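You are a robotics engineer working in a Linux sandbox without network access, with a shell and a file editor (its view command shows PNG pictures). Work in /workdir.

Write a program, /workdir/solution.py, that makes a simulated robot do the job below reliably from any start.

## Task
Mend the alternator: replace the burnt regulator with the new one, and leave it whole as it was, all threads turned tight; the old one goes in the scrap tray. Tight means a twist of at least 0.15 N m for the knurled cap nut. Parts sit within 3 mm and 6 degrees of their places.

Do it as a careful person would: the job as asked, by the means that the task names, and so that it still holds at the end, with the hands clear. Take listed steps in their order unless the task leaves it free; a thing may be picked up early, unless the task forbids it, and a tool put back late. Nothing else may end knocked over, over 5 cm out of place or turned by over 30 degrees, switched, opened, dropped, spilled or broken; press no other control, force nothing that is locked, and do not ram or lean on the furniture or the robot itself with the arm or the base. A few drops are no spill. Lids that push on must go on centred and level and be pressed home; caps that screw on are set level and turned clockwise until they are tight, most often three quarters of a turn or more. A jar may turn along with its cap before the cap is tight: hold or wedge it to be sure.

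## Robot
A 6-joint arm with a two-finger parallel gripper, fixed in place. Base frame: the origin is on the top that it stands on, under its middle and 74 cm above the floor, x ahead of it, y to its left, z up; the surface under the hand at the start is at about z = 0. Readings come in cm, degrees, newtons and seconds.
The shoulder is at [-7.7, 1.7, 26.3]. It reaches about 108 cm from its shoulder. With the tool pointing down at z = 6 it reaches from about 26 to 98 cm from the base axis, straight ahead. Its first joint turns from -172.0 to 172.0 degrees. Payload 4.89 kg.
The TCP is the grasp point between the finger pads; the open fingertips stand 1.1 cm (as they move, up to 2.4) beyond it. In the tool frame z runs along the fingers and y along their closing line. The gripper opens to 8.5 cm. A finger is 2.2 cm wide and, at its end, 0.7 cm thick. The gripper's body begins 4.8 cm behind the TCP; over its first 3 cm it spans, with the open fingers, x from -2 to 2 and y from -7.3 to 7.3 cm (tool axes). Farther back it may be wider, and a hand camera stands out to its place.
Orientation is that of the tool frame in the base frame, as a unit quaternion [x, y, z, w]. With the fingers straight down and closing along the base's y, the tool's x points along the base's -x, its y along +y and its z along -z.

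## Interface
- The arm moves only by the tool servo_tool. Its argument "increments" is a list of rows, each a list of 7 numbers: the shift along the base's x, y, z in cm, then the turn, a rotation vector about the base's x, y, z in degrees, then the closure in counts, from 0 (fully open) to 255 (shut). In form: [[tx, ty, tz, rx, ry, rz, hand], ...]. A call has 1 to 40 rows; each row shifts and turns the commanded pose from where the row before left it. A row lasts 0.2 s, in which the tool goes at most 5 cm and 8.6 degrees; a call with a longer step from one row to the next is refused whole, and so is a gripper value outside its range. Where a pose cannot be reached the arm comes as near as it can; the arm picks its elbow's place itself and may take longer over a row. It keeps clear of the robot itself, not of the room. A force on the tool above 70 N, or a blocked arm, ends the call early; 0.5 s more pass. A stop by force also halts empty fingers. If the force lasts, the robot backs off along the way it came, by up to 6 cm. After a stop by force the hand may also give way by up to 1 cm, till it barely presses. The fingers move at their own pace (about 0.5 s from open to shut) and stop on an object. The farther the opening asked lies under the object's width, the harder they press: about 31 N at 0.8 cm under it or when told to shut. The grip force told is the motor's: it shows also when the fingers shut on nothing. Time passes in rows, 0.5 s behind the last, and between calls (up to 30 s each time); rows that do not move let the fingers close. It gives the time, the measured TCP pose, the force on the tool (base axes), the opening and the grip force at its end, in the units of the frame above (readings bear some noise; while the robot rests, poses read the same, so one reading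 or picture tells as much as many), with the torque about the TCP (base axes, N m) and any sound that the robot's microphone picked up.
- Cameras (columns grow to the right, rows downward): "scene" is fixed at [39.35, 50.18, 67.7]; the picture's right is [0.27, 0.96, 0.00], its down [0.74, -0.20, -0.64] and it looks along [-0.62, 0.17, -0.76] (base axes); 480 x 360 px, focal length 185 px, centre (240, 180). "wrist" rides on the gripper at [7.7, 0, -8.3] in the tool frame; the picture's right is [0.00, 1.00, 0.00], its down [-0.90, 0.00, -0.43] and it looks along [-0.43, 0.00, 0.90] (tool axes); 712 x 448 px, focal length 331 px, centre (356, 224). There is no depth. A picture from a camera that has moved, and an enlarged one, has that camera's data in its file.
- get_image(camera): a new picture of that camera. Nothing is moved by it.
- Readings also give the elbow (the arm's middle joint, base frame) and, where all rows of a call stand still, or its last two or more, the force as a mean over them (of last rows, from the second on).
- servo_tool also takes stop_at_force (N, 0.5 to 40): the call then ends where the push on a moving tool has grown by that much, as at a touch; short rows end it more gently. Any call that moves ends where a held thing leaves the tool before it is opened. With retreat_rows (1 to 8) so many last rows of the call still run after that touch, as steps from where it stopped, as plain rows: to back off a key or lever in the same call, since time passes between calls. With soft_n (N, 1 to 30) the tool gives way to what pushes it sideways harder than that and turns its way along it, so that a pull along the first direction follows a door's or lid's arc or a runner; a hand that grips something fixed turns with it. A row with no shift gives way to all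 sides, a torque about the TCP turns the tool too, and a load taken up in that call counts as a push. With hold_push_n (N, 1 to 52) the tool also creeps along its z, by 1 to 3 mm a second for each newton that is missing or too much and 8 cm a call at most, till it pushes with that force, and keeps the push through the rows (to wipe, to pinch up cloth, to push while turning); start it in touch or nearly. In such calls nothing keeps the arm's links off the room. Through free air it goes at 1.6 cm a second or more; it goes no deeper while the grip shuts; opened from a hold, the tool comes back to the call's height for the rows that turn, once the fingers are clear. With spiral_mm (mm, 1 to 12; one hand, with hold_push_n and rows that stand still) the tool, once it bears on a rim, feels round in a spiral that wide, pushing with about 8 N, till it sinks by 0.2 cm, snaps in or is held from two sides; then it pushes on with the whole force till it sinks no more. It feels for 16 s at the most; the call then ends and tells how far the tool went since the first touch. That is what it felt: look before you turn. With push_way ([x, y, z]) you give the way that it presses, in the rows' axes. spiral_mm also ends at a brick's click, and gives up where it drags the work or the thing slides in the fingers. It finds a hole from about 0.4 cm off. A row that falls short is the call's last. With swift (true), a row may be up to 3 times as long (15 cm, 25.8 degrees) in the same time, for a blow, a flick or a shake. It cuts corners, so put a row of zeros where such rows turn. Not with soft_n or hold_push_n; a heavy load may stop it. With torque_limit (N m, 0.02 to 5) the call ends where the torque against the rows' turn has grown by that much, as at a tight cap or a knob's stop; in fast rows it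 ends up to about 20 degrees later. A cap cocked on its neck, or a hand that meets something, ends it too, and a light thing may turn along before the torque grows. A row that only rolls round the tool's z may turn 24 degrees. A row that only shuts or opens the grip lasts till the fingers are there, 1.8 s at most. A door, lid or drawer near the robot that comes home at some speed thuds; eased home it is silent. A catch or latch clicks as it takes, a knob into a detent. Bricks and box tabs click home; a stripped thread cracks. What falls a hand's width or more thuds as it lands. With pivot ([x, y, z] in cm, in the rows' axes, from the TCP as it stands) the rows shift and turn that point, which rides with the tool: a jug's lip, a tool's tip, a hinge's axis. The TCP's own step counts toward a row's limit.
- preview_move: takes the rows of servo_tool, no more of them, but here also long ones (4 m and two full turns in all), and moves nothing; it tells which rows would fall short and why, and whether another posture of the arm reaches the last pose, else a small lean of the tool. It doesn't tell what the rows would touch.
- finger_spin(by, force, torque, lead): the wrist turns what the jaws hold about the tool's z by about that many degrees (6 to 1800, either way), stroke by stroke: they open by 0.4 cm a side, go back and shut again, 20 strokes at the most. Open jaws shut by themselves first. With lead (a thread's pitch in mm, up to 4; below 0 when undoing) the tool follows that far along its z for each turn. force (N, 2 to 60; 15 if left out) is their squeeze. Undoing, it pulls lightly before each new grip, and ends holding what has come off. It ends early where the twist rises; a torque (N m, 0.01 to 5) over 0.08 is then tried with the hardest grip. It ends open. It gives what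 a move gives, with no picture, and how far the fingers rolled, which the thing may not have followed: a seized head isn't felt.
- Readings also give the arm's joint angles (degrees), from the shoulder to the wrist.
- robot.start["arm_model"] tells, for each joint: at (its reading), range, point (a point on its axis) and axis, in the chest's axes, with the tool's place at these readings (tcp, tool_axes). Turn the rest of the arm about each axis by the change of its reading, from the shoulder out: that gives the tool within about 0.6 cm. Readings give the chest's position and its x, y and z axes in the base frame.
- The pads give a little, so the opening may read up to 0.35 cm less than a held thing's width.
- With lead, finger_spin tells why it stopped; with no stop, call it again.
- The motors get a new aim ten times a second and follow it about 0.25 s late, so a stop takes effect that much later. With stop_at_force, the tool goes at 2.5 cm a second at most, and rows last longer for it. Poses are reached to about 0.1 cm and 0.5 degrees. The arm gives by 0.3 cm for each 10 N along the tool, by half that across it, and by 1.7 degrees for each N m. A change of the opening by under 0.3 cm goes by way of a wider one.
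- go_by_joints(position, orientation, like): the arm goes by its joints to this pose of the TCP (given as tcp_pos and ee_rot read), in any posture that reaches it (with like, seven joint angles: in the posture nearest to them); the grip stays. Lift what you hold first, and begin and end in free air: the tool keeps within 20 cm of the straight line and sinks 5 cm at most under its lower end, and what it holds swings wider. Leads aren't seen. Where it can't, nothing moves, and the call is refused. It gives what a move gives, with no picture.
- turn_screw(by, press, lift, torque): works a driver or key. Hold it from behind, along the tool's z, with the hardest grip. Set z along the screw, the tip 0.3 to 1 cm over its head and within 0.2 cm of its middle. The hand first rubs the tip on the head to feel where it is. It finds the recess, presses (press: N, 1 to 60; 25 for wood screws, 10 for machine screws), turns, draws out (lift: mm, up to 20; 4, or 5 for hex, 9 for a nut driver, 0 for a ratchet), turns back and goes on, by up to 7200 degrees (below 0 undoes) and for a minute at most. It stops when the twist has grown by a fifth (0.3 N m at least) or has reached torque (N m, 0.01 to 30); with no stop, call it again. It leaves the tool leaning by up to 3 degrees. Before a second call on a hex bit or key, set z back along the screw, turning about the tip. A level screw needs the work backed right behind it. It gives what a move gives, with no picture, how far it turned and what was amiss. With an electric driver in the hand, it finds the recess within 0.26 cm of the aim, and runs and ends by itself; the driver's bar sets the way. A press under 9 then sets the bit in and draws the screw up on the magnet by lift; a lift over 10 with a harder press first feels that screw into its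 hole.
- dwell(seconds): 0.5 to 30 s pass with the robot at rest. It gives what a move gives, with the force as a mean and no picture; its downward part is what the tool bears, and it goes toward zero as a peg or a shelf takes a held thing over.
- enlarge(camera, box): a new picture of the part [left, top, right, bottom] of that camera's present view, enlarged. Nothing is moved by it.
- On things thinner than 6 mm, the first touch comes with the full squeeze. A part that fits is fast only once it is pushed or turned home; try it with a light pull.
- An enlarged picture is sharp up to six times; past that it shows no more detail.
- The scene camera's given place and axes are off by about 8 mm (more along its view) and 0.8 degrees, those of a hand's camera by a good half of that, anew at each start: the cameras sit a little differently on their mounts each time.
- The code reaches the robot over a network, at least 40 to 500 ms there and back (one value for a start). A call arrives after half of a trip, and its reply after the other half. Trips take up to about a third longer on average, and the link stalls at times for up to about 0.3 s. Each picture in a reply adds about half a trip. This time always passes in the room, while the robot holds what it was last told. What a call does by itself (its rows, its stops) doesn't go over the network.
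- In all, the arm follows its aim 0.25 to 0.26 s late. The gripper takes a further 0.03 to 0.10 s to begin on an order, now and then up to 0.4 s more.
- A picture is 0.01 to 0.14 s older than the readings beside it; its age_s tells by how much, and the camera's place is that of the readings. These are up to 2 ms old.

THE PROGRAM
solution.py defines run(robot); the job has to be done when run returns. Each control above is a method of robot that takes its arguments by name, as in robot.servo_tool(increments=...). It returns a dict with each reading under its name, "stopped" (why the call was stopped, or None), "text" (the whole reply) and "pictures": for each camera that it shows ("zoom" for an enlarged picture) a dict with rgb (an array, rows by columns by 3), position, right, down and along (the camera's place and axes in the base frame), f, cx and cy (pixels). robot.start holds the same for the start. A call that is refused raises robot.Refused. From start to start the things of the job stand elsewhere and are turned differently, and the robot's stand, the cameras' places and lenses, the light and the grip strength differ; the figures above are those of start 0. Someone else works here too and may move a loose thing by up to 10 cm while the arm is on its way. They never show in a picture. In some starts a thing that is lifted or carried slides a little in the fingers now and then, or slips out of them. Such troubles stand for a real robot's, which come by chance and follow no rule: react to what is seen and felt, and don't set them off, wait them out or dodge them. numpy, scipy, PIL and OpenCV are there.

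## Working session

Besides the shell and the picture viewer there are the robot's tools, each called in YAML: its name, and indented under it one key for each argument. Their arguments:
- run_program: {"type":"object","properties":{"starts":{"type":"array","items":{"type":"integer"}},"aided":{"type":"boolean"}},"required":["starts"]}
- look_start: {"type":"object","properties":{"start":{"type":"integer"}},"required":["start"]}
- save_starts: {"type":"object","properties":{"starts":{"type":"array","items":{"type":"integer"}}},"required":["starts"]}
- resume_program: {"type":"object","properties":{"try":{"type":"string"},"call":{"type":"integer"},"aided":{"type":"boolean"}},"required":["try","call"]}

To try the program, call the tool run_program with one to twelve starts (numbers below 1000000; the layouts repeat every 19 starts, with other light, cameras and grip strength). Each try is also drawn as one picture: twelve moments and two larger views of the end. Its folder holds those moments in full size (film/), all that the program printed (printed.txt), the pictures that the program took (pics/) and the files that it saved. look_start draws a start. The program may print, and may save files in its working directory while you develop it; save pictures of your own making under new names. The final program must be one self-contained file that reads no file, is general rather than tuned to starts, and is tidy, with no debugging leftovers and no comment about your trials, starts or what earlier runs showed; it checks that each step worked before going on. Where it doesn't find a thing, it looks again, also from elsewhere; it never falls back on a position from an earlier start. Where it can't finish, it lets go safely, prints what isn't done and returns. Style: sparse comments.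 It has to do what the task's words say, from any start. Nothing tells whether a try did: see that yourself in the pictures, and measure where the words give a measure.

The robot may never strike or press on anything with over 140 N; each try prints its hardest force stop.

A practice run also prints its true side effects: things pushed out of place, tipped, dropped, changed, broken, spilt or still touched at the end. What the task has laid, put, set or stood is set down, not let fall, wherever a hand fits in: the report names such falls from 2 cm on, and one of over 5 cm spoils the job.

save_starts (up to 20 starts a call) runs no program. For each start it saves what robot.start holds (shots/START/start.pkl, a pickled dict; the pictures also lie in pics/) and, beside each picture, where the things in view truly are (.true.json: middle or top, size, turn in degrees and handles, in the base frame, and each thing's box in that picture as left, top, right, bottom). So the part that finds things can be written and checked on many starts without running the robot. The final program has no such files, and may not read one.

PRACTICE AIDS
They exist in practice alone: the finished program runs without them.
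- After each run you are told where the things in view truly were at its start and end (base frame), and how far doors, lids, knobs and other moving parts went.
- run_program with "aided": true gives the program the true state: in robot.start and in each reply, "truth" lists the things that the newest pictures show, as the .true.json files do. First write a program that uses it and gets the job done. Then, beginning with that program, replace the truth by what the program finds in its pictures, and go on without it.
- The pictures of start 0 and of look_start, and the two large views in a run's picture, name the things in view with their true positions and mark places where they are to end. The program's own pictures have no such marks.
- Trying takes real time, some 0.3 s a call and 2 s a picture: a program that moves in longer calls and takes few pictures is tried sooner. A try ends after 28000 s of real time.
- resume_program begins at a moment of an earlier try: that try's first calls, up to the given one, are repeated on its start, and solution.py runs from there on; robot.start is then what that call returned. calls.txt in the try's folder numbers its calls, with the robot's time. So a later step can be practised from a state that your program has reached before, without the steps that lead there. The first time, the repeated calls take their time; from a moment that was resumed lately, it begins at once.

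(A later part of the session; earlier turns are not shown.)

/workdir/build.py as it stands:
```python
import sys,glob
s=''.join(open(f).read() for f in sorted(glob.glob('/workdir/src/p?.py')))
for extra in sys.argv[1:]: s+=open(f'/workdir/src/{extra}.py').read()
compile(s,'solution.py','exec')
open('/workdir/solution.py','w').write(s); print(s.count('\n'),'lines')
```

```bash
cd /workdir && sed -n 1,290p src/p6.py
```

```text
# ---------------------------------------------------------------- the job

HIGH = 32.0
HOVER = 4.0
SPARE = 1.6
ALL_ROUND = np.arange(0, 360, 30)
PITCH = 1.0
SNUG, TIGHT = 0.16, (0.23, 0.2, 0.175)


class Job:
    def __init__(self, robot):
        self.arm = Arm(robot)
        self.eyes = Eyes(robot, self.arm)
        self.nuts = [Nut(), Nut()]
        self.cover, self.tray = Cover(), Tray()
        self.old = Regulator("burnt regulator", "brown", scorched=True)
        self.new = Regulator("new regulator", "blue", scorched=False)
        self.parts = self.nuts + [self.cover, self.tray, self.old, self.new]
        self.home = self.arm.pose
        self.site = self.bench = None
        self.held = self.hold = self.grasp = None
        self.disturbed = set()
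        self.blocked = []

    # ---- getting about

    def balls(self, T):
        balls = self.arm.balls(T, self.arm.opening)
        if self.held:
            balls = np.r_[balls, np.pad(apply(T @ self.hold, self.held.skin), ((0, 0), (0, 1)))]
        return balls

    def clear_height(self, T, margin=2.0):
        if not self.bench:
            return max(T[2, 3], HIGH)
        return min(T[2, 3] + self.bench.lift(self.balls(T), self.held, margin), HIGH + 4)

    def travel(self, T):
        """Up, across above everything on the way, and down to T, by feel where room is short."""
        arm = self.arm
        T = arm.roomy(T)
        steps = 2 + int(max(gap(arm.aim, T) / 2, abs(arm.roll(T) - arm.roll(arm.aim)) / 10, tilt_of(inv(T) @ arm.aim) / 8))
        path = arm.arc(arm.aim, T, np.linspace(0, 1, steps))
        height = max(map(self.clear_height, path))
        path = [raised(P, height - P[2, 3]) for P in path]
        above = raised(T, self.clear_height(T, margin=1.5) - T[2, 3])
        freely, by_feel = {"step": 1.6 if self.held else 3}, {"step": 0.45, "stop_at_force": 6}
        across = by_feel if self.bench and not all(map(self.bench.is_under, path)) else freely
        for leg, how in ((path[:1], freely), (path, across), ([path[-1], above], freely), ([T], by_feel)):
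            start = arm.aim
            if not np.allclose(leg[-1], start, atol=0.03) and not arm.follow(leg, **how):
                self.blocked.append(T)
                arm.move(blend(arm.aim, start, 2 / (2 + gap(arm.aim, start))), 1.5)
                raise NoWay("the arm was stopped on its way")

    def swing_round(self, T):
        """Travels with the arm stretched out while it turns, which keeps the elbow off what stands by the base."""
        arm = self.arm
        if not arm.in_range(T):
            raise NoWay("a place to look at is out of reach")
        ends = np.array([arm.aim[:2, 3], T[:2, 3]]) - arm.foot
        for point in arm.foot + norm(ends, axis=1).max() * unit(ends):
            self.travel(arm.rolled(pointing_down(*point, max(arm.aim[2, 3], HIGH), 0), arm.roll(arm.aim)))
        self.travel(T)

    def easiest(self, options, poses, part, opening, extra=lambda option: 0):
        """The option whose poses of the tool are in reach and leave the hand the most room."""
        arm = self.arm

        def cost(option):
            rolls = np.array([arm.roll(T) for T in [arm.aim] + poses(option)])
            crowding = sum(self.bench.crowding(arm.balls(T, opening), part) for T in poses(option))
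            return crowding + abs(np.diff(rolls)).sum() / 300 + ((rolls[1:] / ROLL_LIMIT) ** 6).sum() + extra(option)

        def safe(T):
            return arm.in_range(T) and (tilt_of(T) > 170 or self.bench.lift(arm.joints(T), part, margin=1) <= 0)

        for option in sorted((o for o in options if all(map(safe, poses(o)))), key=cost)[:30]:
            if arm.reaches(*poses(option)):
                return option
        raise NoWay(f"the arm has no way to where the {part.name} is or goes")

    # ---- looking

    def glimpses(self):
        """Where the alternator may be: as the scene camera shows it, else as the hand's does, turning on the spot."""
        yield from nut_pairs(self.eyes.scene(), 2)[:3] + nut_pairs(self.eyes.look(), 2)[:3]
        for roll in range(-150, 180, 60):
            with suppress(NoWay):
                self.swing_round(self.arm.rolled(self.home, roll))
            yield from nut_pairs(self.eyes.look(), 2)[:2] + nut_pairs(self.eyes.scene(), 2)[:2]

    def survey(self):
        for glimpse in self.glimpses():
            try:
                self.swing_round(self.arm.rolled(pointing_down(*glimpse[:2, 3], HIGH, 0), 0))
                for site in nut_pairs(self.eyes.look(balance=True), 1.2)[:1]:
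                    return self.study(site)
            except Trouble as trouble:
                print(f"{trouble}; looking again")
                self.bench = None
        raise Trouble("the alternator was not found")

    def study(self, site):
        """Views the alternator from all sides: for its pose, the camera's mount and the room about it."""
        arm, eyes = self.arm, self.eyes
        views = []

        def look_down(T, height, roll):
            self.travel(arm.rolled(pointing_down(*T[:2, 3], height, 0), roll))
            views.append(eyes.look())

        for roll in (-135, -45, 45, 135):
            look_down(site, HIGH, roll)
        site = eyes.calibrate(views, site, self.nuts[0].outlines, NUT_SEATS)
        self.bench = Bench(site, views, self.parts)
        for roll, seat in zip((170, 90, 0, -90), NUT_SEATS * 2):
            look_down(site @ seat, 20, roll)
        site = eyes.calibrate(views, site, self.nuts[0].outlines, NUT_SEATS)
        self.site = max(site, site @ turn(180 * Z), key=lambda T: sum(self.cover.agreement([v], T @ COVER_SEAT) for v in views))
        self.bench = Bench(self.site, views, self.parts)
        for part, seat in zip(self.nuts + [self.cover, self.old], NUT_SEATS + [COVER_SEAT, REGULATOR_SEAT]):
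            part.pose = self.site @ seat
        for part in (self.new, self.tray):
            any(self.sight(part, view) for view in views[:4])

    def off_axis(self, point):
        return norm((point - self.site[:3, 3])[:2])

    def top(self):
        return COVER_TOP if self.is_at(self.cover, COVER_SEAT, play=1) else BODY_TOP

    def floor(self, view, pixel):
        """The height of what a small thing at this pixel would lie on."""
        if self.off_axis(view.at_height(pixel, self.top() + 1)) < BODY_RADIUS:
            return self.top()
        point = view.at_height(pixel, 1.5)
        if self.in_tray(point):
            return TRAY_FLOOR
        return PLATE_TOP if abs(apply(inv(self.site), point)[:2]).max() < PLATE_HALF else 0

    def in_tray(self, points):
        return self.tray.pose is not None and (abs(apply(inv(self.tray.pose), points)) < [5.9, 4.9, 5]).all()

    def is_at(self, part, seat, play=0.25):
        return gap(self.site @ seat, part.pose) < play and part.angle(self.site @ seat, part.pose) < 4

    def stud_under(self, part):
        """The seat of the stud that this part is on, if it is a nut on one."""
        for seat in NUT_SEATS:
            off = inv(self.site @ seat) @ part.pose
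            if part.round and norm(off[:2, 3]) < 0.6 and abs(off[2, 3]) < 1.2 and tilt_of(off) < 10:
                return seat
        return None

    def unclaimed(self, part, points):
        """Which of these points are clear of the other parts that might be taken for this one."""
        others = [other.centre for other in self.nuts + [self.old] if other is not part and isinstance(part, SmallPart)]
        return cdist(np.atleast_2d(points), np.reshape(others, (-1, 3))).min(1, initial=99) > 1.7

    def note(self, part, T, views):
        """Takes T for the part's pose. For a nut on a stud only the height is open."""
        if T is None:
            return False
        part.pose = T
        if self.stud_under(part) is not None:
            seat = self.site @ self.stud_under(part)
            on_thread = part.confirm(views, [seat, raised(seat, THREAD_START - COVER_TOP)], ON_THREAD)
            part.pose = T if on_thread is None else on_thread
        return True

    def sight(self, part, view):
        """Notes where this view shows the part, lying as it did or upright. Tells whether it does."""
        T = None if part.pose is None else part.confirm([view], [part.pose])
        if T is None and part is self.cover:
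            T = part.confirm([view], [self.site @ COVER_SEAT])
        if T is None or gap(T, part.pose) > 0.3:
            found = [U for U in part.sightings(view, self.floor) if self.unclaimed(part, apply(U, part.middle))]
            T = min(found, key=lambda U: gap(U, self.site if part.pose is None else part.pose), default=T)
        return self.note(part, T, [view])

    def face(self, part, point, height, yaws=ALL_ROUND, slant=17, earlier=()):
        """Brings the camera to where nothing hides this point, away from where the earlier views were taken."""
        def hindrance(T):
            eye = (T @ self.eyes.mount)[:3, 3]
            sight = np.linspace([*point, min(part.radius, 2)], [*eye, 0], 10)[2:]
            sameness = sum(max(1 - between(eye - point, view.eye - point) / 45, 0) ** 2 for view in earlier)
            return self.bench.crowding(sight, part, margin=2) + 20 * sameness + T[2, 3] / 5

        poses = [self.eyes.aim_at(point, yaw, z, slant) for yaw in yaws for z in np.arange(height, HIGH + 1, 9)]
        poses = [self.arm.roomy(raised(T, self.clear_height(T) - T[2, 3])) for T in poses if self.bench.is_under(T)]
        self.travel(self.easiest(poses, lambda T: [T], part, self.arm.opening, hindrance))

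    def look_at(self, points):
        view = self.eyes.look(points)
        if points[:, 2].mean() < BODY_BOTTOM:
            view.hide(apply(self.site, np.r_[ring(BODY_RADIUS, BODY_BOTTOM), ring(BODY_RADIUS, self.top())]))
            for lug in LUGS:
                view.hide(apply(self.site, np.r_[lug, lug - Z]))
        return view

    def look_for(self, part):
        """Looks from where the hand is: closely at the part's last place, then all round."""
        return (part.pose is not None and self.sight(part, self.look_at(part.surroundings(part.pose)))
                or self.sight(part, self.eyes.look()))

    def examine(self, part, point):
        """Views a place from three sides, to see whether the part lies there and how."""
        views = []
        self.arm.grip(FULL_OPENING)
        with suppress(NoWay):
            while len(views) < 3:
                self.face(part, point, point[2] + 6 + 1.3 * part.radius, slant=30, earlier=views)
                views.append(self.look_at(point + ring(part.radius + 3, 0)))
        space = point + np.mgrid[-6:6:0.2, -6:6:0.2, -3:6:0.2].reshape(3, -1).T
        return len(views) > 1 and self.note(part, part.solve(views, space[self.unclaimed(part, space)]), views)

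    def lookouts(self, part):
        """Where to look, from what height and at which yaws: at the part's last place, then over the whole bench."""
        far = [(point, HIGH, bearing(point - self.site[:3, 3]) + np.array([180, 150, 210, 120, 240]))
               for point in apply(self.site, np.r_[ring(18, 0, n=6), ring(36, 0, n=8)])]
        if part.pose is None:
            return far
        last, yaw = part.centre, bearing(-self.arm.aim[:3, 0])
        close = (last, last[2] + 5 + 1.6 * part.radius, yaw + ALL_ROUND)
        near = [(last, HIGH - 4, yaw + turned + np.array([0, -30, 30])) for turned in (120, 240, 0)]
        return [close] + near + sorted(far, key=lambda lookout: norm(lookout[0] - last))

    def traces(self, part):
        """Where a part may have fallen. The cover can catch on a stud."""
        studs = [apply(self.site @ seat, -3 * Z) for seat in NUT_SEATS if part is self.cover]
        return [] if part.pose is None else part.traces(self.eyes.look(), self.floor) + studs

    def locate(self, part):
        examined = []
        for point, height, yaws in self.lookouts(part):
            try:
                self.face(part, point, height, yaws)
            except NoWay:
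                continue
            if self.look_for(part):
                if part in self.disturbed:
                    self.examine(part, part.centre)
                return
            for trace in self.traces(part):
                fresh = all(norm(trace - other) > 3 for other in examined)
                if fresh and norm((trace - part.centre)[:2]) < 30 and self.unclaimed(part, trace):
                    examined.append(trace)
                    if self.examine(part, trace):
                        return
        raise Trouble(f"the {part.name} is nowhere to be seen")

    # ---- handling

    def choose_grasp(self, part, pose, seat=None):
        """A grasp that also suits the part's seat or, where the part lies awkwardly, a makeshift one."""
        def poses(grasp):
            fitted = seat is not None and not grasp.flaw
            return [pose @ grasp.tool] + ([self.site @ seat @ grasp.tool] if fitted else [])

        def free(grasp, leeway):
            T, opening = pose @ grasp.tool, grasp.width + SPARE
            return stays_above(T, grasp.width) and all(self.bench.room(self.arm.balls(P, opening), part) > -leeway
                                                       for P in (T, backed(T, HOVER)))

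        def untried(grasp):
            T = backed(pose @ grasp.tool, HOVER)
            return all(gap(T, other) > 1.5 or norm(rotvec_of(inv(other) @ T)) > 25 for other in self.blocked)

        def best(grasps, leeway=0.0):
            return self.easiest([grasp for grasp in grasps if free(grasp, leeway) and untried(grasp)], poses, part,
                                grasps[0].width + SPARE, lambda grasp: grasp.flaw)

        with suppress(NoWay):
            return best(part.grasps)
        with suppress(NoWay):
            return best(part.pinches)
        return best(part.pinches, leeway=0.6)

    def reach_for(self, part, seat=None):
        """Brings the open fingers round the part."""
        arm, hidden = self.arm, False
        for _ in range(5):
            planned = part.pose
            self.grasp = grasp = self.choose_grasp(part, planned, seat)
            arm.grip(grasp.width + SPARE)
            self.travel(backed(planned @ grasp.tool, HOVER))
            if not self.look_for(part) and not hidden:
                self.locate(part)
```

```bash
cd /workdir && sed -n 290,560p src/p6.py; cat src/dbg.py src/x8.py lg.sh
```

```text
                self.locate(part)
                hidden = norm(apply(planned, part.middle) - part.centre) < 0.3
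            elif gap(planned, part.pose) < 0.6 and norm(rotvec_of(inv(planned) @ part.pose)) < 10:
                T = part.pose @ grasp.tool
                arm.settle(backed(T, 2.6))
                if arm.feel(T, 6, step=0.35) and gap(arm.pose, T) > 0.25:
                    self.blocked.append(backed(T, HOVER))
                    raise Trouble(f"the fingers met something on their way to the {part.name}")
                return
        raise Trouble(f"the {part.name} does not stay where it was seen")

    def pick(self, part, seat=None):
        arm = self.arm
        self.reach_for(part, seat)
        hold = inv(arm.pose) @ part.pose
        if self.stud_under(part) is None:
            arm.grip(0)
        else:
            self.unscrew()
        if abs(arm.opening - self.grasp.width) > 0.45:
            raise Trouble(f"the fingers did not get hold of the {part.name}")
        self.held, self.hold = part, shift(0, -(hold @ self.grasp.tool)[1, 3], 0) @ hold
        self.check_hold(slid=False)
        if arm.feel(backed(arm.aim, 5 if part is self.cover else 3.5), 25, step=0.45):
            arm.feel(part.pose @ inv(self.hold), 8)
            self.release(part.pose)
            raise Trouble(f"the {part.name} does not come free")

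    def check_hold(self, slid=True):
        """Sees how the part sits in the fingers."""
        part, tool = self.held, self.arm.pose
        view = self.eyes.look(part.surroundings(tool @ self.hold))
        pivot = tool @ shift(0, 0, 1.6)
        twist = 8 * (part is self.cover and not self.grasp.flaw) + 0.3 * (not part.round)
        fits = [fit_edges([view], part.outlines, tool @ self.hold, np.array(slack), pivot)
                for slack in [(0.2, 0.05, 0.005, 0.05, 0.1, twist), (0.3, 0.05, 0.2, 0.3, 5, twist)][:1 + slid]]
        T, support = fits[0]
        if gap(T, tool @ self.hold) > 0.06 or support < fits[-1][1] - 0.05:
            T, support = fits[-1]
        if support > 0.45:
            self.hold = inv(tool) @ T
        elif slid and not self.grasp.flaw:
            raise Trouble(f"the {part.name} does not sit in the fingers as it should")

    def carry(self, goals, height):
        """Takes the held part to this height over the easiest of the goals, and gives that goal."""
        goal = self.easiest(goals, lambda T: [T @ inv(self.hold)], self.held, self.grasp.width + SPARE)
        self.travel(raised(goal, height) @ inv(self.hold))
        self.check_hold()
        return goal

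    def lower(self, goal, force, step=0.12):
        """Lets the held part down till it bears. Tells how far above the goal that is."""
        T = goal @ inv(self.hold)
        self.arm.feel(raised(T, -0.45), force, step)
        return (self.arm.pose - T)[2, 3]

    def release(self, T):
        self.disturbed.discard(self.held)
        self.held.pose, self.held = T, None
        self.arm.grip(self.grasp.width + SPARE)
        self.arm.move(backed(self.arm.aim, 3), 1.5)

    def set_down(self, goals):
        part, goal = self.held, self.carry(goals, 3.5)
        self.arm.move(raised(goal, 3.5) @ inv(self.hold))
        if self.arm.feel(raised(goal, 0.7) @ inv(self.hold), 5, step=0.4) or self.lower(goal, 4) > 0.5:
            self.bench.mark(self.arm.pose @ self.hold, part.radius)
            raise Trouble(f"the {part.name} met something before it was down")
        self.release(goal)

    def laid(self, place):
        """Poses of the held part resting at this place, as nearly upright as the grasp allows."""
        rest = self.held.resting(np.eye(4), self.grasp.up)
        rest = shift(*-apply(rest, self.held.middle)[:2], 0) @ rest
        return [place @ turn(yaw * Z) @ rest for yaw in ALL_ROUND]

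    def park(self):
        """Sets the held part on the bare bench. One that is not yet upright must lie so that it can be righted."""
        def helps(T):
            with suppress(NoWay):
                return self.grasp.flaw < REGRASP or self.choose_grasp(part, T).flaw < self.grasp.flaw - REGRASP / 2

        part = self.held
        spots = self.bench.free_spots(part, apply(self.arm.pose @ self.hold, part.middle))
        spots.sort(key=lambda spot: norm(spot[:2] - self.arm.foot) < 40 + part.radius / 2)
        for spot in spots[:80:4]:
            with suppress(NoWay):
                return self.set_down(list(filter(helps, self.laid(shift(*spot)))))
        raise Trouble(f"there is no free place for the {part.name}")

    def scrap(self):
        self.locate(self.tray)
        self.set_down([T for x in (0, -1, 1) for T in self.laid(self.tray.pose @ shift(x, 0, TRAY_FLOOR))])

    def make_room(self, part):
        """Moves away the loose parts that lie close beside this one."""
        for other in self.nuts + [self.cover, self.new]:
            apart = cdist(apply(other.pose, other.skin), apply(part.pose, part.skin)).min()
            if other is not part and apart < 2.5 and max(part.centre[2], other.centre[2]) < 2.5:
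                self.locate(other)
                try:
                    self.pick(other)
                except NoWay:
                    continue
                self.park()
                self.locate(part)

    def insert(self, seat, height):
        """Sets the held part onto its pins or studs, feeling round if it stands on top of them."""
        arm, part = self.arm, self.held
        if self.grasp.flaw:
            return self.park()
        goal = self.carry([self.site @ seat @ turn(yaw * Z) for yaw in (ALL_ROUND if part.round else [0])], height)
        for x, y, _ in np.r_[np.zeros((2, 3)), ring(0.09, 0, n=6), ring(0.18, 0, n=10)]:
            tried = shift(x, y, 0) @ goal
            arm.settle(raised(tried, height) @ inv(self.hold))
            for force in (5, 12):
                left = self.lower(tried, force, step=0.15)
                if left < (0.17 if part.round else 0.3):
                    return self.release(goal)
            height = left + 0.5
            arm.move(raised(arm.aim, 0.6))
            self.check_hold()
        raise Trouble(f"the {part.name} does not go onto its seat")

    def unscrew(self):
        arm = self.arm
        for _ in range(8):
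            why = arm.spin(by=-1800, lead=-PITCH, force=30)
            if "come off" in why:
                return
            if "nothing" in why:
                break
            if why:
                arm.grip(self.grasp.width + 1)
                arm.move(arm.rolled(arm.aim, 20))
                arm.grip(0)
                arm.move(arm.rolled(arm.aim, -20))
        raise Trouble("a cap nut did not come off")

    def screw_on(self, nut, seat):
        """Runs the nut down its stud, then nips it with the most twist that the fingers can give."""
        arm = self.arm
        self.reach_for(nut)
        if self.stud_under(nut) is not seat:
            raise Trouble("a cap nut has left its stud")
        nut.pose = self.site @ seat
        home = nut.pose @ self.grasp.tool
        for _ in range(8):
            if arm.spin(by=1800, lead=PITCH, force=35, torque=SNUG) or arm.pose[2, 3] < home[2, 3] - 0.1:
                arm.grip(self.grasp.width + 1)
                arm.settle(arm.rolled(home, arm.roll(arm.aim)))
                if any("rose to the torque" in arm.spin(by=60, force=60, torque=twist) for twist in TIGHT):
                    return self.disturbed.discard(nut)
        raise Trouble("a cap nut did not turn tight")

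    def back_off(self):
        """Frees the hand after a step that went wrong."""
        arm = self.arm
        if self.held and arm.opening > EMPTY:
            with suppress(Trouble):
                return self.park()
        if self.held:
            with suppress(Dropped):
                if arm.opening > EMPTY:
                    arm.feel(raised(arm.aim, -arm.aim[2, 3]), 4, step=0.3)
            T = arm.pose @ self.hold
            height = BODY_TOP if self.off_axis(T[:3, 3]) < BODY_RADIUS + 1 else 0
            self.held.pose, self.held = flat(*T[:2, 3], height, bearing(T[:3, 0])), None
        arm.grip(min(arm.opening + 1, FULL_OPENING))
        arm.move(backed(arm.aim, 3), 1.5)

    # ---- the steps

    def persist(self, part, done, act):
        """Acts till the part is seen as it should be. One that fell or was knocked is set down anew."""
        self.blocked.clear()
        for _ in range(16):
            self.locate(part)
            if part not in self.disturbed and done():
                return
            try:
                act()
            except Trouble as trouble:
                print(f"{trouble}; looking again")
                self.disturbed |= {part, self.held or part}
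                self.back_off()
        raise Trouble(f"the {part.name} could not be brought to its place")

    def bring(self, part, deliver, seat=None):
        if part in self.disturbed and part is not self.cover:
            self.make_room(part)
        self.pick(part, seat)
        deliver()

    def take_off(self, part):
        self.persist(part, lambda: part.centre[2] < 4 and tilt_of(part.pose) < 5, lambda: self.bring(part, self.park))

    def scrap_old(self):
        def done():
            if self.old.centre[2] > 4:
                return False
            self.locate(self.tray)
            return self.in_tray(apply(self.old.pose, self.old.hull))

        self.persist(self.old, done, lambda: self.bring(self.old, self.scrap))

    def fit(self, part, seat, height):
        self.persist(part, lambda: self.is_at(part, seat), lambda: self.bring(part, lambda: self.insert(seat, height), seat))

    def fasten(self, nut, seat):
        def act():
            nonlocal tight
            if self.stud_under(nut) is seat:
                self.screw_on(nut, seat)
                tight = True
            else:
                self.bring(nut, lambda: self.insert(raised(seat, THREAD_START - COVER_TOP), 1.5))
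                tight = False

        tight = False
        self.persist(nut, lambda: tight and self.is_at(nut, seat), act)

    def stand_clear(self):
        self.arm.move(raised(self.arm.aim, max(HIGH - self.arm.aim[2, 3], 0)))

    def find_things(self):
        self.survey()
        for part in (self.new, self.tray):
            if part.pose is None:
                self.locate(part)
            self.bench.clear(part.pose, part.radius + 2)

    def steps(self):
        return [("finding the things", self.find_things),
                ("taking off the cap nuts", lambda: [self.take_off(nut) for nut in self.nuts]),
                ("taking off the cover", lambda: self.take_off(self.cover)),
                ("putting the burnt regulator in the scrap tray", self.scrap_old),
                ("fitting the new regulator", lambda: self.fit(self.new, REGULATOR_SEAT, 3)),
                ("fitting the cover", lambda: self.fit(self.cover, COVER_SEAT, 5)),
                ("tightening the cap nuts", lambda: [self.fasten(*pair) for pair in zip(self.nuts, NUT_SEATS)]),
                ("checking the scrap tray", self.scrap_old)]


def run(robot):
    job = Job(robot)
    steps = job.steps()
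    try:
        while steps:
            steps[0][1]()
            print("done:", steps.pop(0)[0])
    except (Trouble, robot.Refused) as trouble:
        print(f"stopped: {trouble}\nnot done: {', '.join(name for name, _ in steps)}")
        with suppress(Trouble, robot.Refused):
            job.back_off()
    with suppress(Trouble, robot.Refused):
        job.stand_clear()


# ---- DEV ONLY
import pickle, time, traceback
np.set_printoptions(suppress=True, precision=2, linewidth=200)
D = dict(n=0, job=None, truth=None)
def _p(T):
    return None if T is None else '%s r%s' % (T[:3, 3].round(2), rotvec_of(T).round(1))
def _loc(T):
    j = D['job']
    return _p(inv(j.site) @ T if j.site is not None and T is not None else T)
def log(*a):
    with open('log.txt', 'a') as f: _print('%6.1f' % D['job'].arm.reading['time'], *a, file=f)
_print = print
def print(*a):
    log('PRINT', *a)
    if not str(a[0]).startswith('done') or 'checking' in a[-1]: _print(*a)
def _true(part):
    key = {'cover': 'cover', 'cap nut': 'nut', 'scrap tray': 'scrap tray'}.get(part.name, 'regulator')
    j = D['job']
    ts = [t for t in D['truth'] or [] if key in t['name'] and 'centre' in t]
    if part.pose is not None: ts = sorted(ts, key=lambda t: norm(t['centre'] - (part.centre if j.held is not part else j.arm.pose[:3, 3])))[:1]
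    return ['T%s y%s t%s' % (apply(inv(j.site), t['centre']).round(2), round(wrap(t['yaw'] - bearing(j.site[:, 0]))), t.get('tilt')) for t in ts]
def _wrap(cls, name, after=None, before=None):
    f = getattr(cls, name)
    def g(self, *a, **k):
        if before: before(self, *a, **k)
        r = f(self, *a, **k)
        if after: after(self, r, *a, **k)
        return r
    setattr(cls, name, g)
class _Robot:
    def __init__(s, r): s.r = r; s.start = r.start; s.Refused = r.Refused
    def __getattr__(s, n):
        def f(**k):
            out = getattr(s.r, n)(**k)
            if n in ('get_image', 'enlarge'):
                D['truth'] = out.get('truth'); D['pic'] = list(out['pictures'].values())[0]
            elif n == 'preview_move':
                if out.get('would fall short'): log('   preview:', out['would fall short'][:110])
            else:
                st = out.get('stopped')
                if n == 'finger_spin' or out.get('heard') or (st and "row's line" not in st) or 'out of reach' in out['text'] or 'spiral_mm' in k:
                    known = ('time', 'ee_rot', 'joint angles', 'elbow', 'chest', 'joints allow')
                    log('   >', n, {a: b for a, b in k.items() if a != 'increments'}, ' | '.join(l for l in out['text'].split('\n') if not l.startswith(known)))
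            return out
        return f
def _save(e, view, *a, **k):
    D['n'] += 1; j = D['job']; p = dict(D['pic'])
    p['rgb'] = cv2.imencode('.jpg', p['rgb'], [cv2.IMWRITE_JPEG_QUALITY, 97, cv2.IMWRITE_JPEG_SAMPLING_FACTOR, 0x111111])[1]
    pickle.dump(dict(pic=p, pose=view.pose, gains=e.gains['wrist'], tool=view.tool, opening=view.opening, truth=D['truth'], site=j.site,
                     poses=[q.pose for q in j.parts], held=j.parts.index(j.held) if j.held else None, hold=j.hold, time=j.arm.reading['time']), open('v%03d.pkl' % D['n'], 'wb'))
_fit = fit_edges
def fit_edges(*a, **k):
    r = _fit(*a, **k); D.setdefault('sup', []).append(round(float(r[1]), 2)); return r
def _sup():
    return D.pop('sup', [])[:8]
_wrap(Eyes, 'look', _save)
_wrap(Job, '__init__', lambda j, r, *a: D.update(job=j))
_wrap(Eyes, 'calibrate', lambda e, r, *a: log('site', _p(r), 'mount', e.mount[:3, 3]))
_wrap(Job, 'sight', lambda j, r, part, *a, **k: log('v%d sight' % D['n'], part.name, r, _loc(part.pose), _sup(), *_true(part)))
_wrap(Job, 'check_hold', lambda j, r, *a, **k: log('v%d hold' % D['n'], j.held.name, _p(j.hold @ j.grasp.tool), 'w', j.arm.opening, _sup(), 'at', _loc(j.arm.pose @ j.hold), *_true(j.held)))
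_wrap(Job, 'lower', lambda j, r, goal, *a, **k: log('lower left %.2f' % r, 'off', _p(inv(goal) @ j.arm.pose @ j.hold), 'F', j.arm.reading['wrist_force'], 'touch', bool(j.arm.reading['stopped'])))
_wrap(Job, 'find_things', lambda j, r: pickle.dump((j.site, j.bench.columns(None)), open('bench.pkl', 'wb')))
_wrap(Job, 'examine', lambda j, r, part, point: log('v%d examine' % D['n'], part.name, apply(inv(j.site), point).round(1), r, _loc(part.pose), 'c', apply(inv(j.site), part.centre).round(2), _sup(), *_true(part)))
_wrap(Job, 'choose_grasp', lambda j, g, part, pose, *a: g.flaw and a and log('pinch', 'flaw %.1f' % g.flaw, 'up', g.up, 'lean %.0f' % between((pose @ g.tool)[:3, 2], -Z)))
_run = run
def run(robot):
    t = time.process_time()
    try:
        _run(_Robot(robot))
    finally:
        log('END cpu %.0f' % (time.process_time() - t))


_steps = Job.steps
def _short(j):
    def report():
        for p in (j.new, j.tray):
            was = p.pose; j.locate(p)
            _print(p.name, p.centre.round(1), 'yaw %.0f' % bearing(p.pose[:, 0]), 'first off by %.1f' % gap(was, p.pose), end='; ')
        _print('site', j.site[:2, 3].round(2), '%.1f' % bearing(j.site[:, 0]), 'views', D['n'])
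    return _steps(j)[:1] + [('report', report)]
Job.steps = _short
#!/bin/bash
# usage: lg.sh run [pattern]
grep -hE "${2:-.}" runs/$1/log.txt | sed -e 's/| wrist_force[^|]*//; s/| ft_torque[^|]*//; s/| mean force[^|]*//; s/| grip_force[^|]*//; s/the commanded pose is now the measured one//; s/  */ /g' | cut -c1-${3:-250}
```

```bash
cd /workdir && python3 build.py dbg && cp -r src tmp/src_v8 && df -h . | tail -1 && ls runs | tail -5
```

```text
1701 lines
/dev/vda        252G  6.6G   75G   9% /
034_start23
034_start42
034_start54
034_start57
034_start61
```

run_program:
  starts: [210,211,212,213,214,215,216,217,218,219,220,221]
  aided: true

```text
start 210: the program ran to its end; ended at 1061 s after 319 calls; force stops 0; side effects: none; picture: runs/035_start210/film.png
truly, at the start (base frame, cm): regulator middle [45.2, 34.3, 1.1], turned 27.0 degrees; alternator cover middle [37.8, 21.6, 13.7], turned 45.0 degrees; knurled cap nut middle [34.9, 18.6, 14.9], turned 45.0 degrees; knurled cap nut middle [40.8, 24.5, 14.9], turned 45.0 degrees; alt scrap top [67.1, 33.1, 0.4], turned 55.0 degrees
truly, at the end (base frame, cm): alternator cover middle [37.9, 21.5, 13.7], turned 45.0 degrees; knurled cap nut middle [34.9, 18.6, 14.9], turned -111.0 degrees; knurled cap nut middle [40.8, 24.5, 14.9], turned 159.0 degrees; burnt regulator middle [66.9, 33.5, 1.5], turned 24.0 degrees; alt scrap top [67.1, 33.1, 0.4], turned 55.0 degrees; scrap tray middle [67.1, 33.1, 1.4], turned 55.0 degrees
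done: checking the scrap tray

start 211: the program ran to its end; ended at 1099 s after 321 calls; force stops 0; side effects: none; picture: runs/035_start211/film.png
truly, at the start (base frame, cm): regulator middle [8.3, 68.4, 1.1], turned 48.0 degrees; alternator cover middle [16.5, 52.0, 13.7], turned 90.0 degrees; knurled cap nut middle [16.5, 47.8, 14.9], turned 90.0 degrees; knurled cap nut middle [16.5, 56.2, 14.9], turned 90.0 degrees; alt scrap top [20.0, 75.8, 0.4], turned 157.0 degrees; work gloves middle [-24.4, 36.2, 1.3], turned 82.0 degrees
truly, at the end (base frame, cm): alternator cover middle [16.5, 52.0, 13.7], turned 89.0 degrees; knurled cap nut middle [16.5, 47.8, 14.9], turned 69.0 degrees; knurled cap nut middle [16.5, 56.2, 14.9], turned -114.0 degrees; burnt regulator middle [19.7, 75.6, 1.5], turned 126.0 degrees; alt scrap top [20.0, 75.8, 0.4], turned 157.0 degrees; scrap tray middle [20.0, 75.8, 1.4], turned 157.0 degrees; leaflet middle [-14.9, 81.9, 13.3], turned 93.0 degrees
done: checking the scrap tray

start 212: the program ran to its end; ended at 1248 s after 390 calls; force stops 0; side effects: none; picture: runs/035_start212/film.png
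truly, at the start (base frame, cm): regulator middle [13.2, 61.4, 1.1], turned 52.0 degrees; alternator cover middle [16.5, 47.0, 13.7], turned 90.0 degrees; knurled cap nut middle [16.5, 42.8, 14.9], turned 90.0 degrees; knurled cap nut middle [16.5, 51.2, 14.9], turned 90.0 degrees; alt scrap top [27.4, 73.1, 0.4], turned 59.0 degrees; leaflet middle [-10.9, 79.8, 13.3], turned 79.0 degrees
truly, at the end (base frame, cm): alternator cover middle [16.6, 46.9, 13.7], turned 89.0 degrees; knurled cap nut middle [16.5, 51.2, 14.9], turned 94.0 degrees; burnt regulator middle [27.0, 73.1, 1.5], turned 90.0 degrees; alt scrap top [27.4, 73.1, 0.4], turned 59.0 degrees; scrap tray middle [27.4, 73.1, 1.4], turned 59.0 degrees
a part slipped out of the fingers; looking again
done: checking the scrap tray

start 213: the program ran to its end; ended at 1064 s after 305 calls; force stops 0; side effects: none; picture: runs/035_start213/film.png
truly, at the start (base frame, cm): regulator middle [26.6, -65.3, 1.1], turned -154.0 degrees; alternator cover middle [23.5, -52.0, 13.7], turned -90.0 degrees; knurled cap nut middle [23.5, -47.8, 14.9], turned -90.0 degrees; knurled cap nut middle [23.5, -56.2, 14.9], turned -90.0 degrees; alt scrap top [13.5, -81.2, 0.4], turned -78.0 degrees
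truly, at the end (base frame, cm): alternator cover middle [23.5, -52.0, 13.7], turned -90.0 degrees; knurled cap nut middle [23.5, -47.8, 14.9], turned 16.0 degrees; knurled cap nut middle [23.5, -56.2, 14.9], turned -84.0 degrees; burnt regulator middle [13.7, -81.4, 1.5], turned -108.0 degrees; alt scrap top [13.5, -81.2, 0.4], turned -78.0 degrees; scrap tray middle [13.5, -81.2, 1.4], turned -78.0 degrees
done: checking the scrap tray

start 214: the program ran to its end; ended at 1050 s after 309 calls; force stops 0; side effects: none; picture: runs/035_start214/film.png
truly, at the start (base frame, cm): regulator middle [35.2, 74.8, 1.1], turned -155.0 degrees; alternator cover middle [21.5, 52.0, 13.7], turned 90.0 degrees; knurled cap nut middle [21.5, 47.8, 14.9], turned 90.0 degrees; knurled cap nut middle [21.5, 56.2, 14.9], turned 90.0 degrees; alt scrap top [23.5, 77.2, 0.4], turned 74.0 degrees; leaflet middle [0.3, 78.3, 13.3], turned 90.0 degrees
truly, at the end (base frame, cm): alternator cover middle [21.5, 52.0, 13.7], turned 90.0 degrees; knurled cap nut middle [21.5, 47.8, 14.9], turned 141.0 degrees; burnt regulator middle [23.2, 77.2, 1.5], turned 104.0 degrees; alt scrap top [23.5, 77.3, 0.4], turned 74.0 degrees; scrap tray middle [23.5, 77.3, 1.4], turned 74.0 degrees; leaflet middle [0.3, 78.3, 13.3], turned 90.0 degrees
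done: checking the scrap tray

start 215: the program ran to its end; ended at 1246 s after 428 calls; force stops 0; side effects: none; picture: runs/035_start215/film.png
truly, at the start (base frame, cm): regulator middle [50.1, -27.5, 1.1], turned -144.0 degrees; alternator cover middle [37.0, -21.5, 13.7], turned 0.0 degrees; knurled cap nut middle [32.8, -21.5, 14.9], turned 0.0 degrees; knurled cap nut middle [41.2, -21.5, 14.9], turned 0.0 degrees; alt scrap top [56.6, -15.8, 0.4], turned -33.0 degrees; scrap tray middle [56.6, -15.8, 1.4], turned -33.0 degrees
truly, at the end (base frame, cm): alternator cover middle [37.0, -21.6, 13.7], turned 0.0 degrees; knurled cap nut middle [32.8, -21.5, 14.9], turned -52.0 degrees; knurled cap nut middle [41.2, -21.5, 14.9], turned -26.0 degrees; burnt regulator middle [56.5, -15.6, 1.5], turned -3.0 degrees; alt scrap top [56.6, -15.8, 0.4], turned -33.0 degrees; scrap tray middle [56.6, -15.8, 1.4], turned -33.0 degrees; leaflet middle [59.5, 12.6, 13.3], turned 6.0 degrees
a part slipped out of the fingers; looking again
a part slipped out of the fingers; looking again
a part slipped out of the fingers; looking again
done: checking the scrap tray

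start 216: the program ran to its end; ended at 1062 s after 312 calls; force stops 0; side effects: none; picture: runs/035_start216/film.png
truly, at the start (base frame, cm): regulator middle [64.4, -34.0, 1.1], turned -32.0 degrees; alternator cover middle [53.4, -20.2, 13.7], turned -45.0 degrees; knurled cap nut middle [50.4, -17.2, 14.9], turned -45.0 degrees; knurled cap nut middle [56.4, -23.1, 14.9], turned -45.0 degrees; alt scrap top [60.3, -46.5, 0.4], turned -98.0 degrees
truly, at the end (base frame, cm): alternator cover middle [53.3, -20.2, 13.7], turned -45.0 degrees; knurled cap nut middle [50.4, -17.2, 14.9], turned 41.0 degrees; knurled cap nut middle [56.4, -23.1, 14.9], turned -72.0 degrees; burnt regulator middle [60.6, -46.3, 1.5], turned -68.0 degrees; alt scrap top [60.3, -46.5, 0.4], turned -98.0 degrees; scrap tray middle [60.3, -46.5, 1.4], turned -98.0 degrees; leaflet middle [88.1, -19.7, 13.3], turned -64.0 degrees
done: checking the scrap tray

start 217: the program ran to its end; ended at 1110 s after 314 calls; force stops 0; side effects: none; picture: runs/035_start217/film.png
truly, at the start (base frame, cm): regulator middle [38.7, -21.8, 1.1], turned 19.0 degrees; alternator cover middle [52.0, -16.5, 13.7], turned 0.0 degrees; knurled cap nut middle [47.8, -16.5, 14.9], turned 0.0 degrees; knurled cap nut middle [56.2, -16.5, 14.9], turned 0.0 degrees; alt scrap top [76.4, -20.3, 0.4], turned 24.0 degrees
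truly, at the end (base frame, cm): alternator cover middle [51.9, -16.5, 13.7], turned 0.0 degrees; knurled cap nut middle [47.8, -16.5, 14.9], turned 19.0 degrees; knurled cap nut middle [56.2, -16.5, 14.9], turned 73.0 degrees; burnt regulator middle [76.4, -19.9, 1.5], turned -6.0 degrees; alt scrap top [76.4, -20.3, 0.4], turned 24.0 degrees; scrap tray middle [76.4, -20.3, 1.4], turned 24.0 degrees; leaflet middle [75.1, 9.9, 13.3], turned 0.0 degrees
done: checking the scrap tray

start 218: the program ran to its end; ended at 1078 s after 342 calls; force stops 0; side effects: none; picture: runs/035_start218/film.png
truly, at the start (base frame, cm): regulator middle [17.3, 65.7, 1.1], turned 160.0 degrees; alternator cover middle [11.5, 52.0, 13.7], turned 90.0 degrees; knurled cap nut middle [11.5, 47.8, 14.9], turned 90.0 degrees; knurled cap nut middle [11.5, 56.2, 14.9], turned 90.0 degrees; alt scrap top [14.3, 81.4, 0.4], turned 79.0 degrees
truly, at the end (base frame, cm): alternator cover middle [11.5, 52.1, 13.7], turned 90.0 degrees; knurled cap nut middle [11.5, 47.8, 14.9], turned 172.0 degrees; knurled cap nut middle [11.5, 56.2, 14.9], turned 67.0 degrees; burnt regulator middle [14.0, 81.3, 1.5], turned 109.0 degrees; alt scrap top [14.3, 81.4, 0.4], turned 79.0 degrees; scrap tray middle [14.3, 81.4, 1.4], turned 79.0 degrees; leaflet middle [-13.0, 82.4, 13.3], turned 74.0 degrees
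done: checking the scrap tray

start 219: the program ran to its end; ended at 1091 s after 349 calls; force stops 0; side effects: none; picture: runs/035_start219/film.png
truly, at the start (base frame, cm): regulator middle [13.5, 72.0, 1.1], turned 152.0 degrees; alternator cover middle [11.5, 47.0, 13.7], turned 90.0 degrees; knurled cap nut middle [11.5, 42.8, 14.9], turned 90.0 degrees; knurled cap nut middle [11.5, 51.2, 14.9], turned 90.0 degrees; alt scrap top [24.3, 69.6, 0.4], turned 82.0 degrees
truly, at the end (base frame, cm): alternator cover middle [11.6, 47.1, 13.7], turned 90.0 degrees; knurled cap nut middle [11.5, 42.8, 14.9], turned 168.0 degrees; knurled cap nut middle [11.5, 51.2, 14.9], turned -116.0 degrees; burnt regulator middle [24.0, 69.8, 1.5], turned 53.0 degrees; alt scrap top [24.3, 69.6, 0.4], turned 82.0 degrees; scrap tray middle [24.3, 69.6, 1.4], turned 82.0 degrees
the cover does not sit in the fingers as it should; looking again
done: checking the scrap tray

start 220: the program ran to its end; ended at 1053 s after 305 calls; force stops 0; side effects: none; picture: runs/035_start220/film.png
truly, at the start (base frame, cm): regulator middle [53.2, -21.5, 1.1], turned -81.0 degrees; alternator cover middle [37.0, -21.5, 13.7], turned 0.0 degrees; knurled cap nut middle [32.8, -21.5, 14.9], turned 0.0 degrees; knurled cap nut middle [41.2, -21.5, 14.9], turned 0.0 degrees; alt scrap top [68.1, -20.3, 0.4], turned -17.0 degrees
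truly, at the end (base frame, cm): alternator cover middle [37.0, -21.5, 13.7], turned -1.0 degrees; knurled cap nut middle [32.8, -21.5, 14.9], turned -7.0 degrees; knurled cap nut middle [41.2, -21.5, 14.9], turned 157.0 degrees; burnt regulator middle [68.0, -20.0, 1.5], turned 13.0 degrees; alt scrap top [68.1, -20.3, 0.4], turned -17.0 degrees; scrap tray middle [68.1, -20.3, 1.4], turned -17.0 degrees; leaflet middle [65.5, 4.9, 13.3], turned -8.0 degrees
done: checking the scrap tray

start 221: the program ran to its end; ended at 1143 s after 364 calls; force stops 0; side effects: none; picture: runs/035_start221/film.png
truly, at the start (base frame, cm): regulator middle [53.5, 29.3, 1.1], turned -73.0 degrees; alternator cover middle [41.4, 18.0, 13.7], turned 45.0 degrees; knurled cap nut middle [38.4, 15.1, 14.9], turned 45.0 degrees; knurled cap nut middle [44.3, 21.0, 14.9], turned 45.0 degrees; alt scrap top [68.3, 37.0, 0.4], turned 83.0 degrees; leaflet middle [43.1, 63.3, 13.3], turned 36.0 degrees
truly, at the end (base frame, cm): alternator cover middle [41.4, 18.0, 13.7], turned 45.0 degrees; knurled cap nut middle [38.4, 15.1, 14.9], turned 72.0 degrees; knurled cap nut middle [44.3, 21.0, 14.9], turned 24.0 degrees; burnt regulator middle [68.0, 37.2, 1.5], turned 53.0 degrees; alt scrap top [68.3, 37.0, 0.4], turned 83.0 degrees; scrap tray middle [68.3, 37.0, 1.4], turned 83.0 degrees; leaflet middle [43.1, 63.3, 13.3], turned 36.0 degrees
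a part slipped out of the fingers; looking again
done: checking the scrap tray
```

View /workdir/runs/035_start212/film.png

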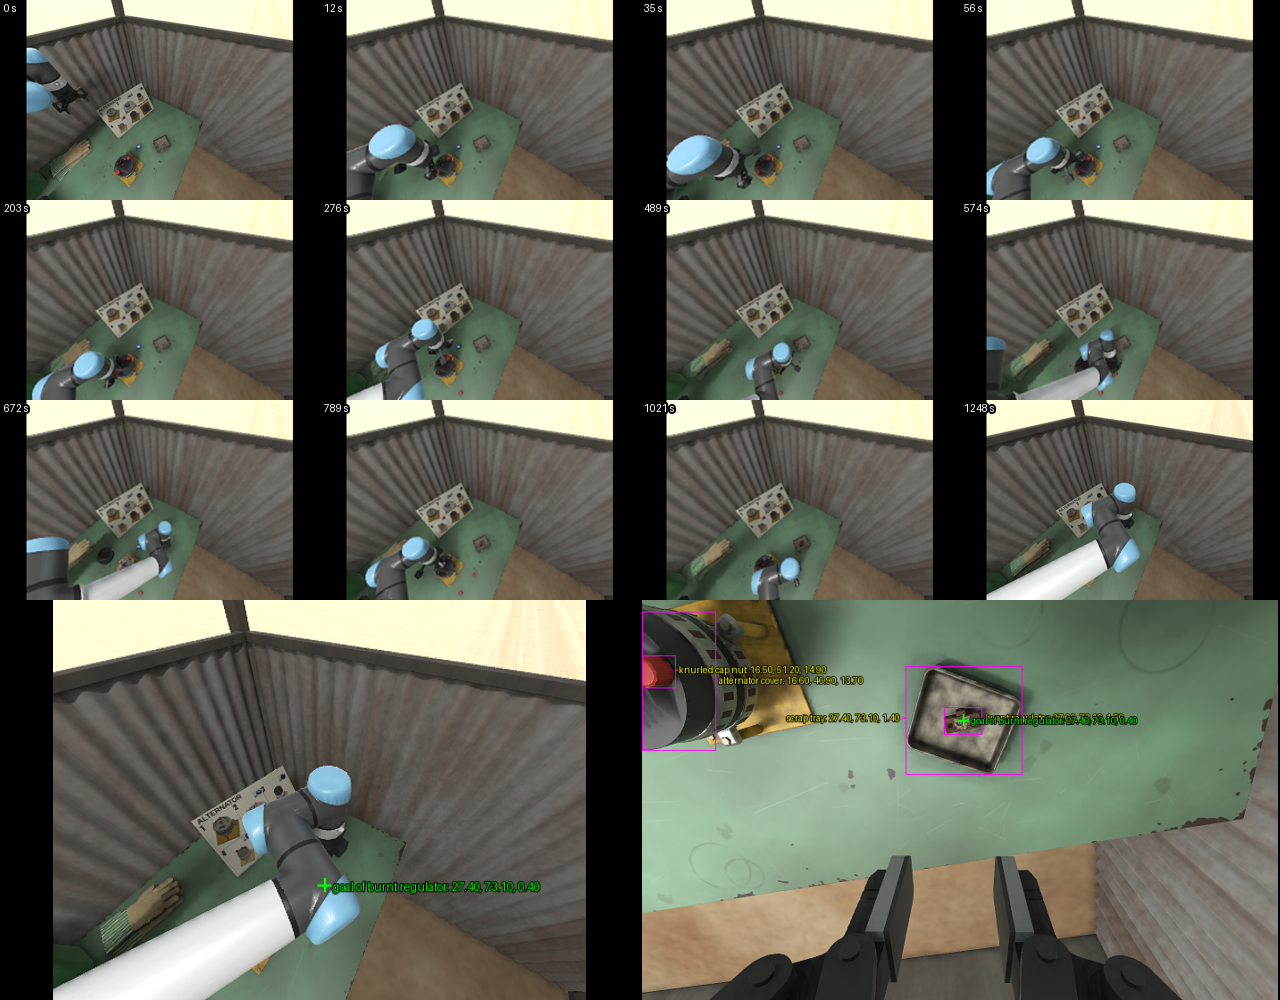

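```bash
cd /workdir; for s in 212 214; do echo == $s; ./lg.sh 035_start$s 'finger_spin.*torque|sight cap|PRINT' 260 | tail -22; done
```

```text
== 212
 745.3 PRINT done: fitting the new regulator
 794.7 PRINT done: fitting the cover
 801.0 v55 sight cap nut True [ -5.51 -15.01 0. ] r[0. 0. 0.1] [0.98] T[ -5.48 -15.01 0.8 ] y8 t0
 806.1 v56 sight cap nut True [ -5.49 -15.03 0. ] r[0. 0. 0.1] [1.0] T[ -5.48 -15.01 0.8 ] y8 t0
 835.0 v59 sight cap nut True [-4.2 0. 14.73] r[0. 0. 0.] [1.0, 0.94, 0.94] T[-4.2 -0. 15.5] y40 t0
 839.6 v60 sight cap nut True [-4.2 0. 14.72] r[0. 0. 0.] [0.99, 0.96, 0.96] T[-4.2 -0. 15.5] y40 t0
 844.2 > finger_spin {'by': 1800, 'lead': 1.0, 'force': 35, 'torque': 0.16} tcp_pos: [16.5, 42.8, 17.14] | gripper_width: 3.4 | fingers rolled: 1080.0 | strokes: 7
 903.3 > finger_spin {'by': 1800, 'lead': 1.0, 'force': 35, 'torque': 0.16} tcp_pos: [16.51, 42.72, 16.74] | gripper_width: 3.28 | fingers rolled: 1080.0 | strokes: 7
 969.5 > finger_spin {'by': 1800, 'lead': 1.0, 'force': 35, 'torque': 0.16} tcp_pos: [16.48, 42.73, 16.76] | gripper_width: 3.28 | fingers rolled: 2.0 | strokes: 2 | stopped: the twist at the wrist rose to the torque asked for
 992.3 > finger_spin {'by': 60, 'force': 60, 'torque': 0.23} tcp_pos: [16.48, 42.81, 16.83] | gripper_width: 3.28 | fingers rolled: 36.0 | strokes: 2 | stopped: the twist at the wrist rose to the torque asked for
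1011.0 v61 sight cap nut True [-4.2 0. 14.12] r[0. 0. 0.] [1.0, 0.83, 0.83] T[-4.2 -0. 14.9] y24 t0
1017.1 v62 sight cap nut True [ 6.16 -16.94 0. ] r[ 0. 0. 60.1] [1.0] T[ 6.12 -16.89 0.8 ] y44 t0
1022.4 v63 sight cap nut True [ 6.15 -16.9 0. ] r[ 0. 0. 60.1] [0.99] T[ 6.12 -16.89 0.8 ] y44 t0
1053.9 v66 sight cap nut True [ 4.2 -0. 14.76] r[0. 0. 0.] [0.98, 1.0, 1.0] T[ 4.2 0. 15.5] y16 t0
1058.6 v67 sight cap nut True [ 4.2 -0. 14.72] r[0. 0. 0.] [1.0, 0.82, 0.82] T[ 4.2 0. 15.5] y16 t0
1063.1 > finger_spin {'by': 1800, 'lead': 1.0, 'force': 35, 'torque': 0.16} tcp_pos: [16.51, 51.17, 17.04] | gripper_width: 3.3 | fingers rolled: 1020.0 | strokes: 7
1122.8 > finger_spin {'by': 1800, 'lead': 1.0, 'force': 35, 'torque': 0.16} tcp_pos: [16.51, 51.21, 16.61] | gripper_width: 3.3 | fingers rolled: 1080.0 | strokes: 7
1193.7 > finger_spin {'by': 60, 'force': 60, 'torque': 0.23} tcp_pos: [16.51, 51.21, 16.79] | gripper_width: 3.3 | fingers rolled: 60.0 | strokes: 1
1207.5 > finger_spin {'by': 60, 'force': 60, 'torque': 0.2} tcp_pos: [16.48, 51.21, 16.79] | gripper_width: 3.3 | fingers rolled: 2.0 | strokes: 2 | stopped: the twist at the wrist rose to the torque asked for
1230.7 v68 sight cap nut True [ 4.2 -0. 14.15] r[0. 0. 0.] [0.92, 0.99, 0.99] T[ 4.2 0. 14.9] y4 t0
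1230.7 PRINT done: tightening the cap nuts
1245.0 PRINT done: checking the scrap tray
== 214
 553.6 PRINT done: putting the burnt regulator in the scrap tray
 596.7 PRINT done: fitting the new regulator
 640.9 PRINT done: fitting the cover
 646.0 v43 sight cap nut True [-15.83 -2.75 0. ] r[0. 0. 0.1] [0.95] T[-15.79 -2.81 0.8 ] y5 t0
 650.0 v44 sight cap nut True [-15.82 -2.78 0. ] r[0. 0. 0.1] [1.0] T[-15.79 -2.81 0.8 ] y5 t0
 674.7 v47 sight cap nut True [-4.2 0. 14.75] r[0. 0. 0.] [0.96, 0.89, 0.89] T[-4.19 0. 15.5 ] y66 t0
 678.3 v48 sight cap nut True [-4.2 0. 14.72] r[0. 0. 0.] [1.0, 1.0, 1.0] T[-4.19 0. 15.5 ] y66 t0
 682.1 > finger_spin {'by': 1800, 'lead': 1.0, 'force': 35, 'torque': 0.16} tcp_pos: [21.49, 47.75, 17.04] | gripper_width: 3.37 | fingers rolled: 1140.0 | strokes: 7
 741.3 > finger_spin {'by': 1800, 'lead': 1.0, 'force': 35, 'torque': 0.16} tcp_pos: [21.5, 47.8, 16.67] | gripper_width: 3.27 | fingers rolled: 1031.0 | strokes: 8 | stopped: the twist at the wrist rose to the torque asked for
 816.2 > finger_spin {'by': 60, 'force': 60, 'torque': 0.23} tcp_pos: [21.48, 47.8, 16.76] | gripper_width: 3.27 | fingers rolled: 2.0 | strokes: 2 | stopped: the twist at the wrist rose to the torque asked for
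 831.1 v49 sight cap nut True [-4.2 0. 14.11] r[0. 0. 0.] [0.91, 0.87, 0.88] T[-4.19 0. 14.9 ] y51 t0
 836.5 v50 sight cap nut True [ 13.76 -11.6 0. ] r[ 0. 0. 120.1] [0.95] T[ 13.72 -11.58 0.8 ] y115 t0
 840.2 v51 sight cap nut True [ 13.74 -11.59 0. ] r[ 0. 0. 120.1] [1.0] T[ 13.72 -11.58 0.8 ] y115 t0
 866.1 v54 sight cap nut True [ 4.2 0. 14.79] r[0. 0. 0.] [0.95, 1.0, 1.0] T[ 4.21 0.01 15.5 ] y143 t0
 869.6 v55 sight cap nut True [ 4.2 0. 14.68] r[0. 0. 0.] [1.0, 1.0, 1.0] T[ 4.21 0.01 15.5 ] y143 t0
 873.4 > finger_spin {'by': 1800, 'lead': 1.0, 'force': 35, 'torque': 0.16} tcp_pos: [21.52, 56.23, 17.05] | gripper_width: 3.29 | fingers rolled: 1020.0 | strokes: 7
 932.3 > finger_spin {'by': 1800, 'lead': 1.0, 'force': 35, 'torque': 0.16} tcp_pos: [21.51, 56.26, 16.69] | gripper_width: 3.34 | fingers rolled: 1080.0 | strokes: 7
1001.1 > finger_spin {'by': 1800, 'lead': 1.0, 'force': 35, 'torque': 0.16} tcp_pos: [21.51, 56.22, 16.7] | gripper_width: 3.3 | fingers rolled: 42.0 | strokes: 2 | stopped: the twist at the wrist rose to the torque asked for
1023.8 > finger_spin {'by': 60, 'force': 60, 'torque': 0.23} tcp_pos: [21.47, 56.13, 16.76] | gripper_width: 3.3 | fingers rolled: 2.0 | strokes: 2 | stopped: the twist at the wrist rose to the torque asked for
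1039.1 v56 sight cap nut True [ 4.2 0. 14.14] r[0. 0. 0.] [1.0, 0.82, 0.82] T[ 4.21 0.01 14.9 ] y122 t0
1039.1 PRINT done: tightening the cap nuts
1047.7 PRINT done: checking the scrap tray
```

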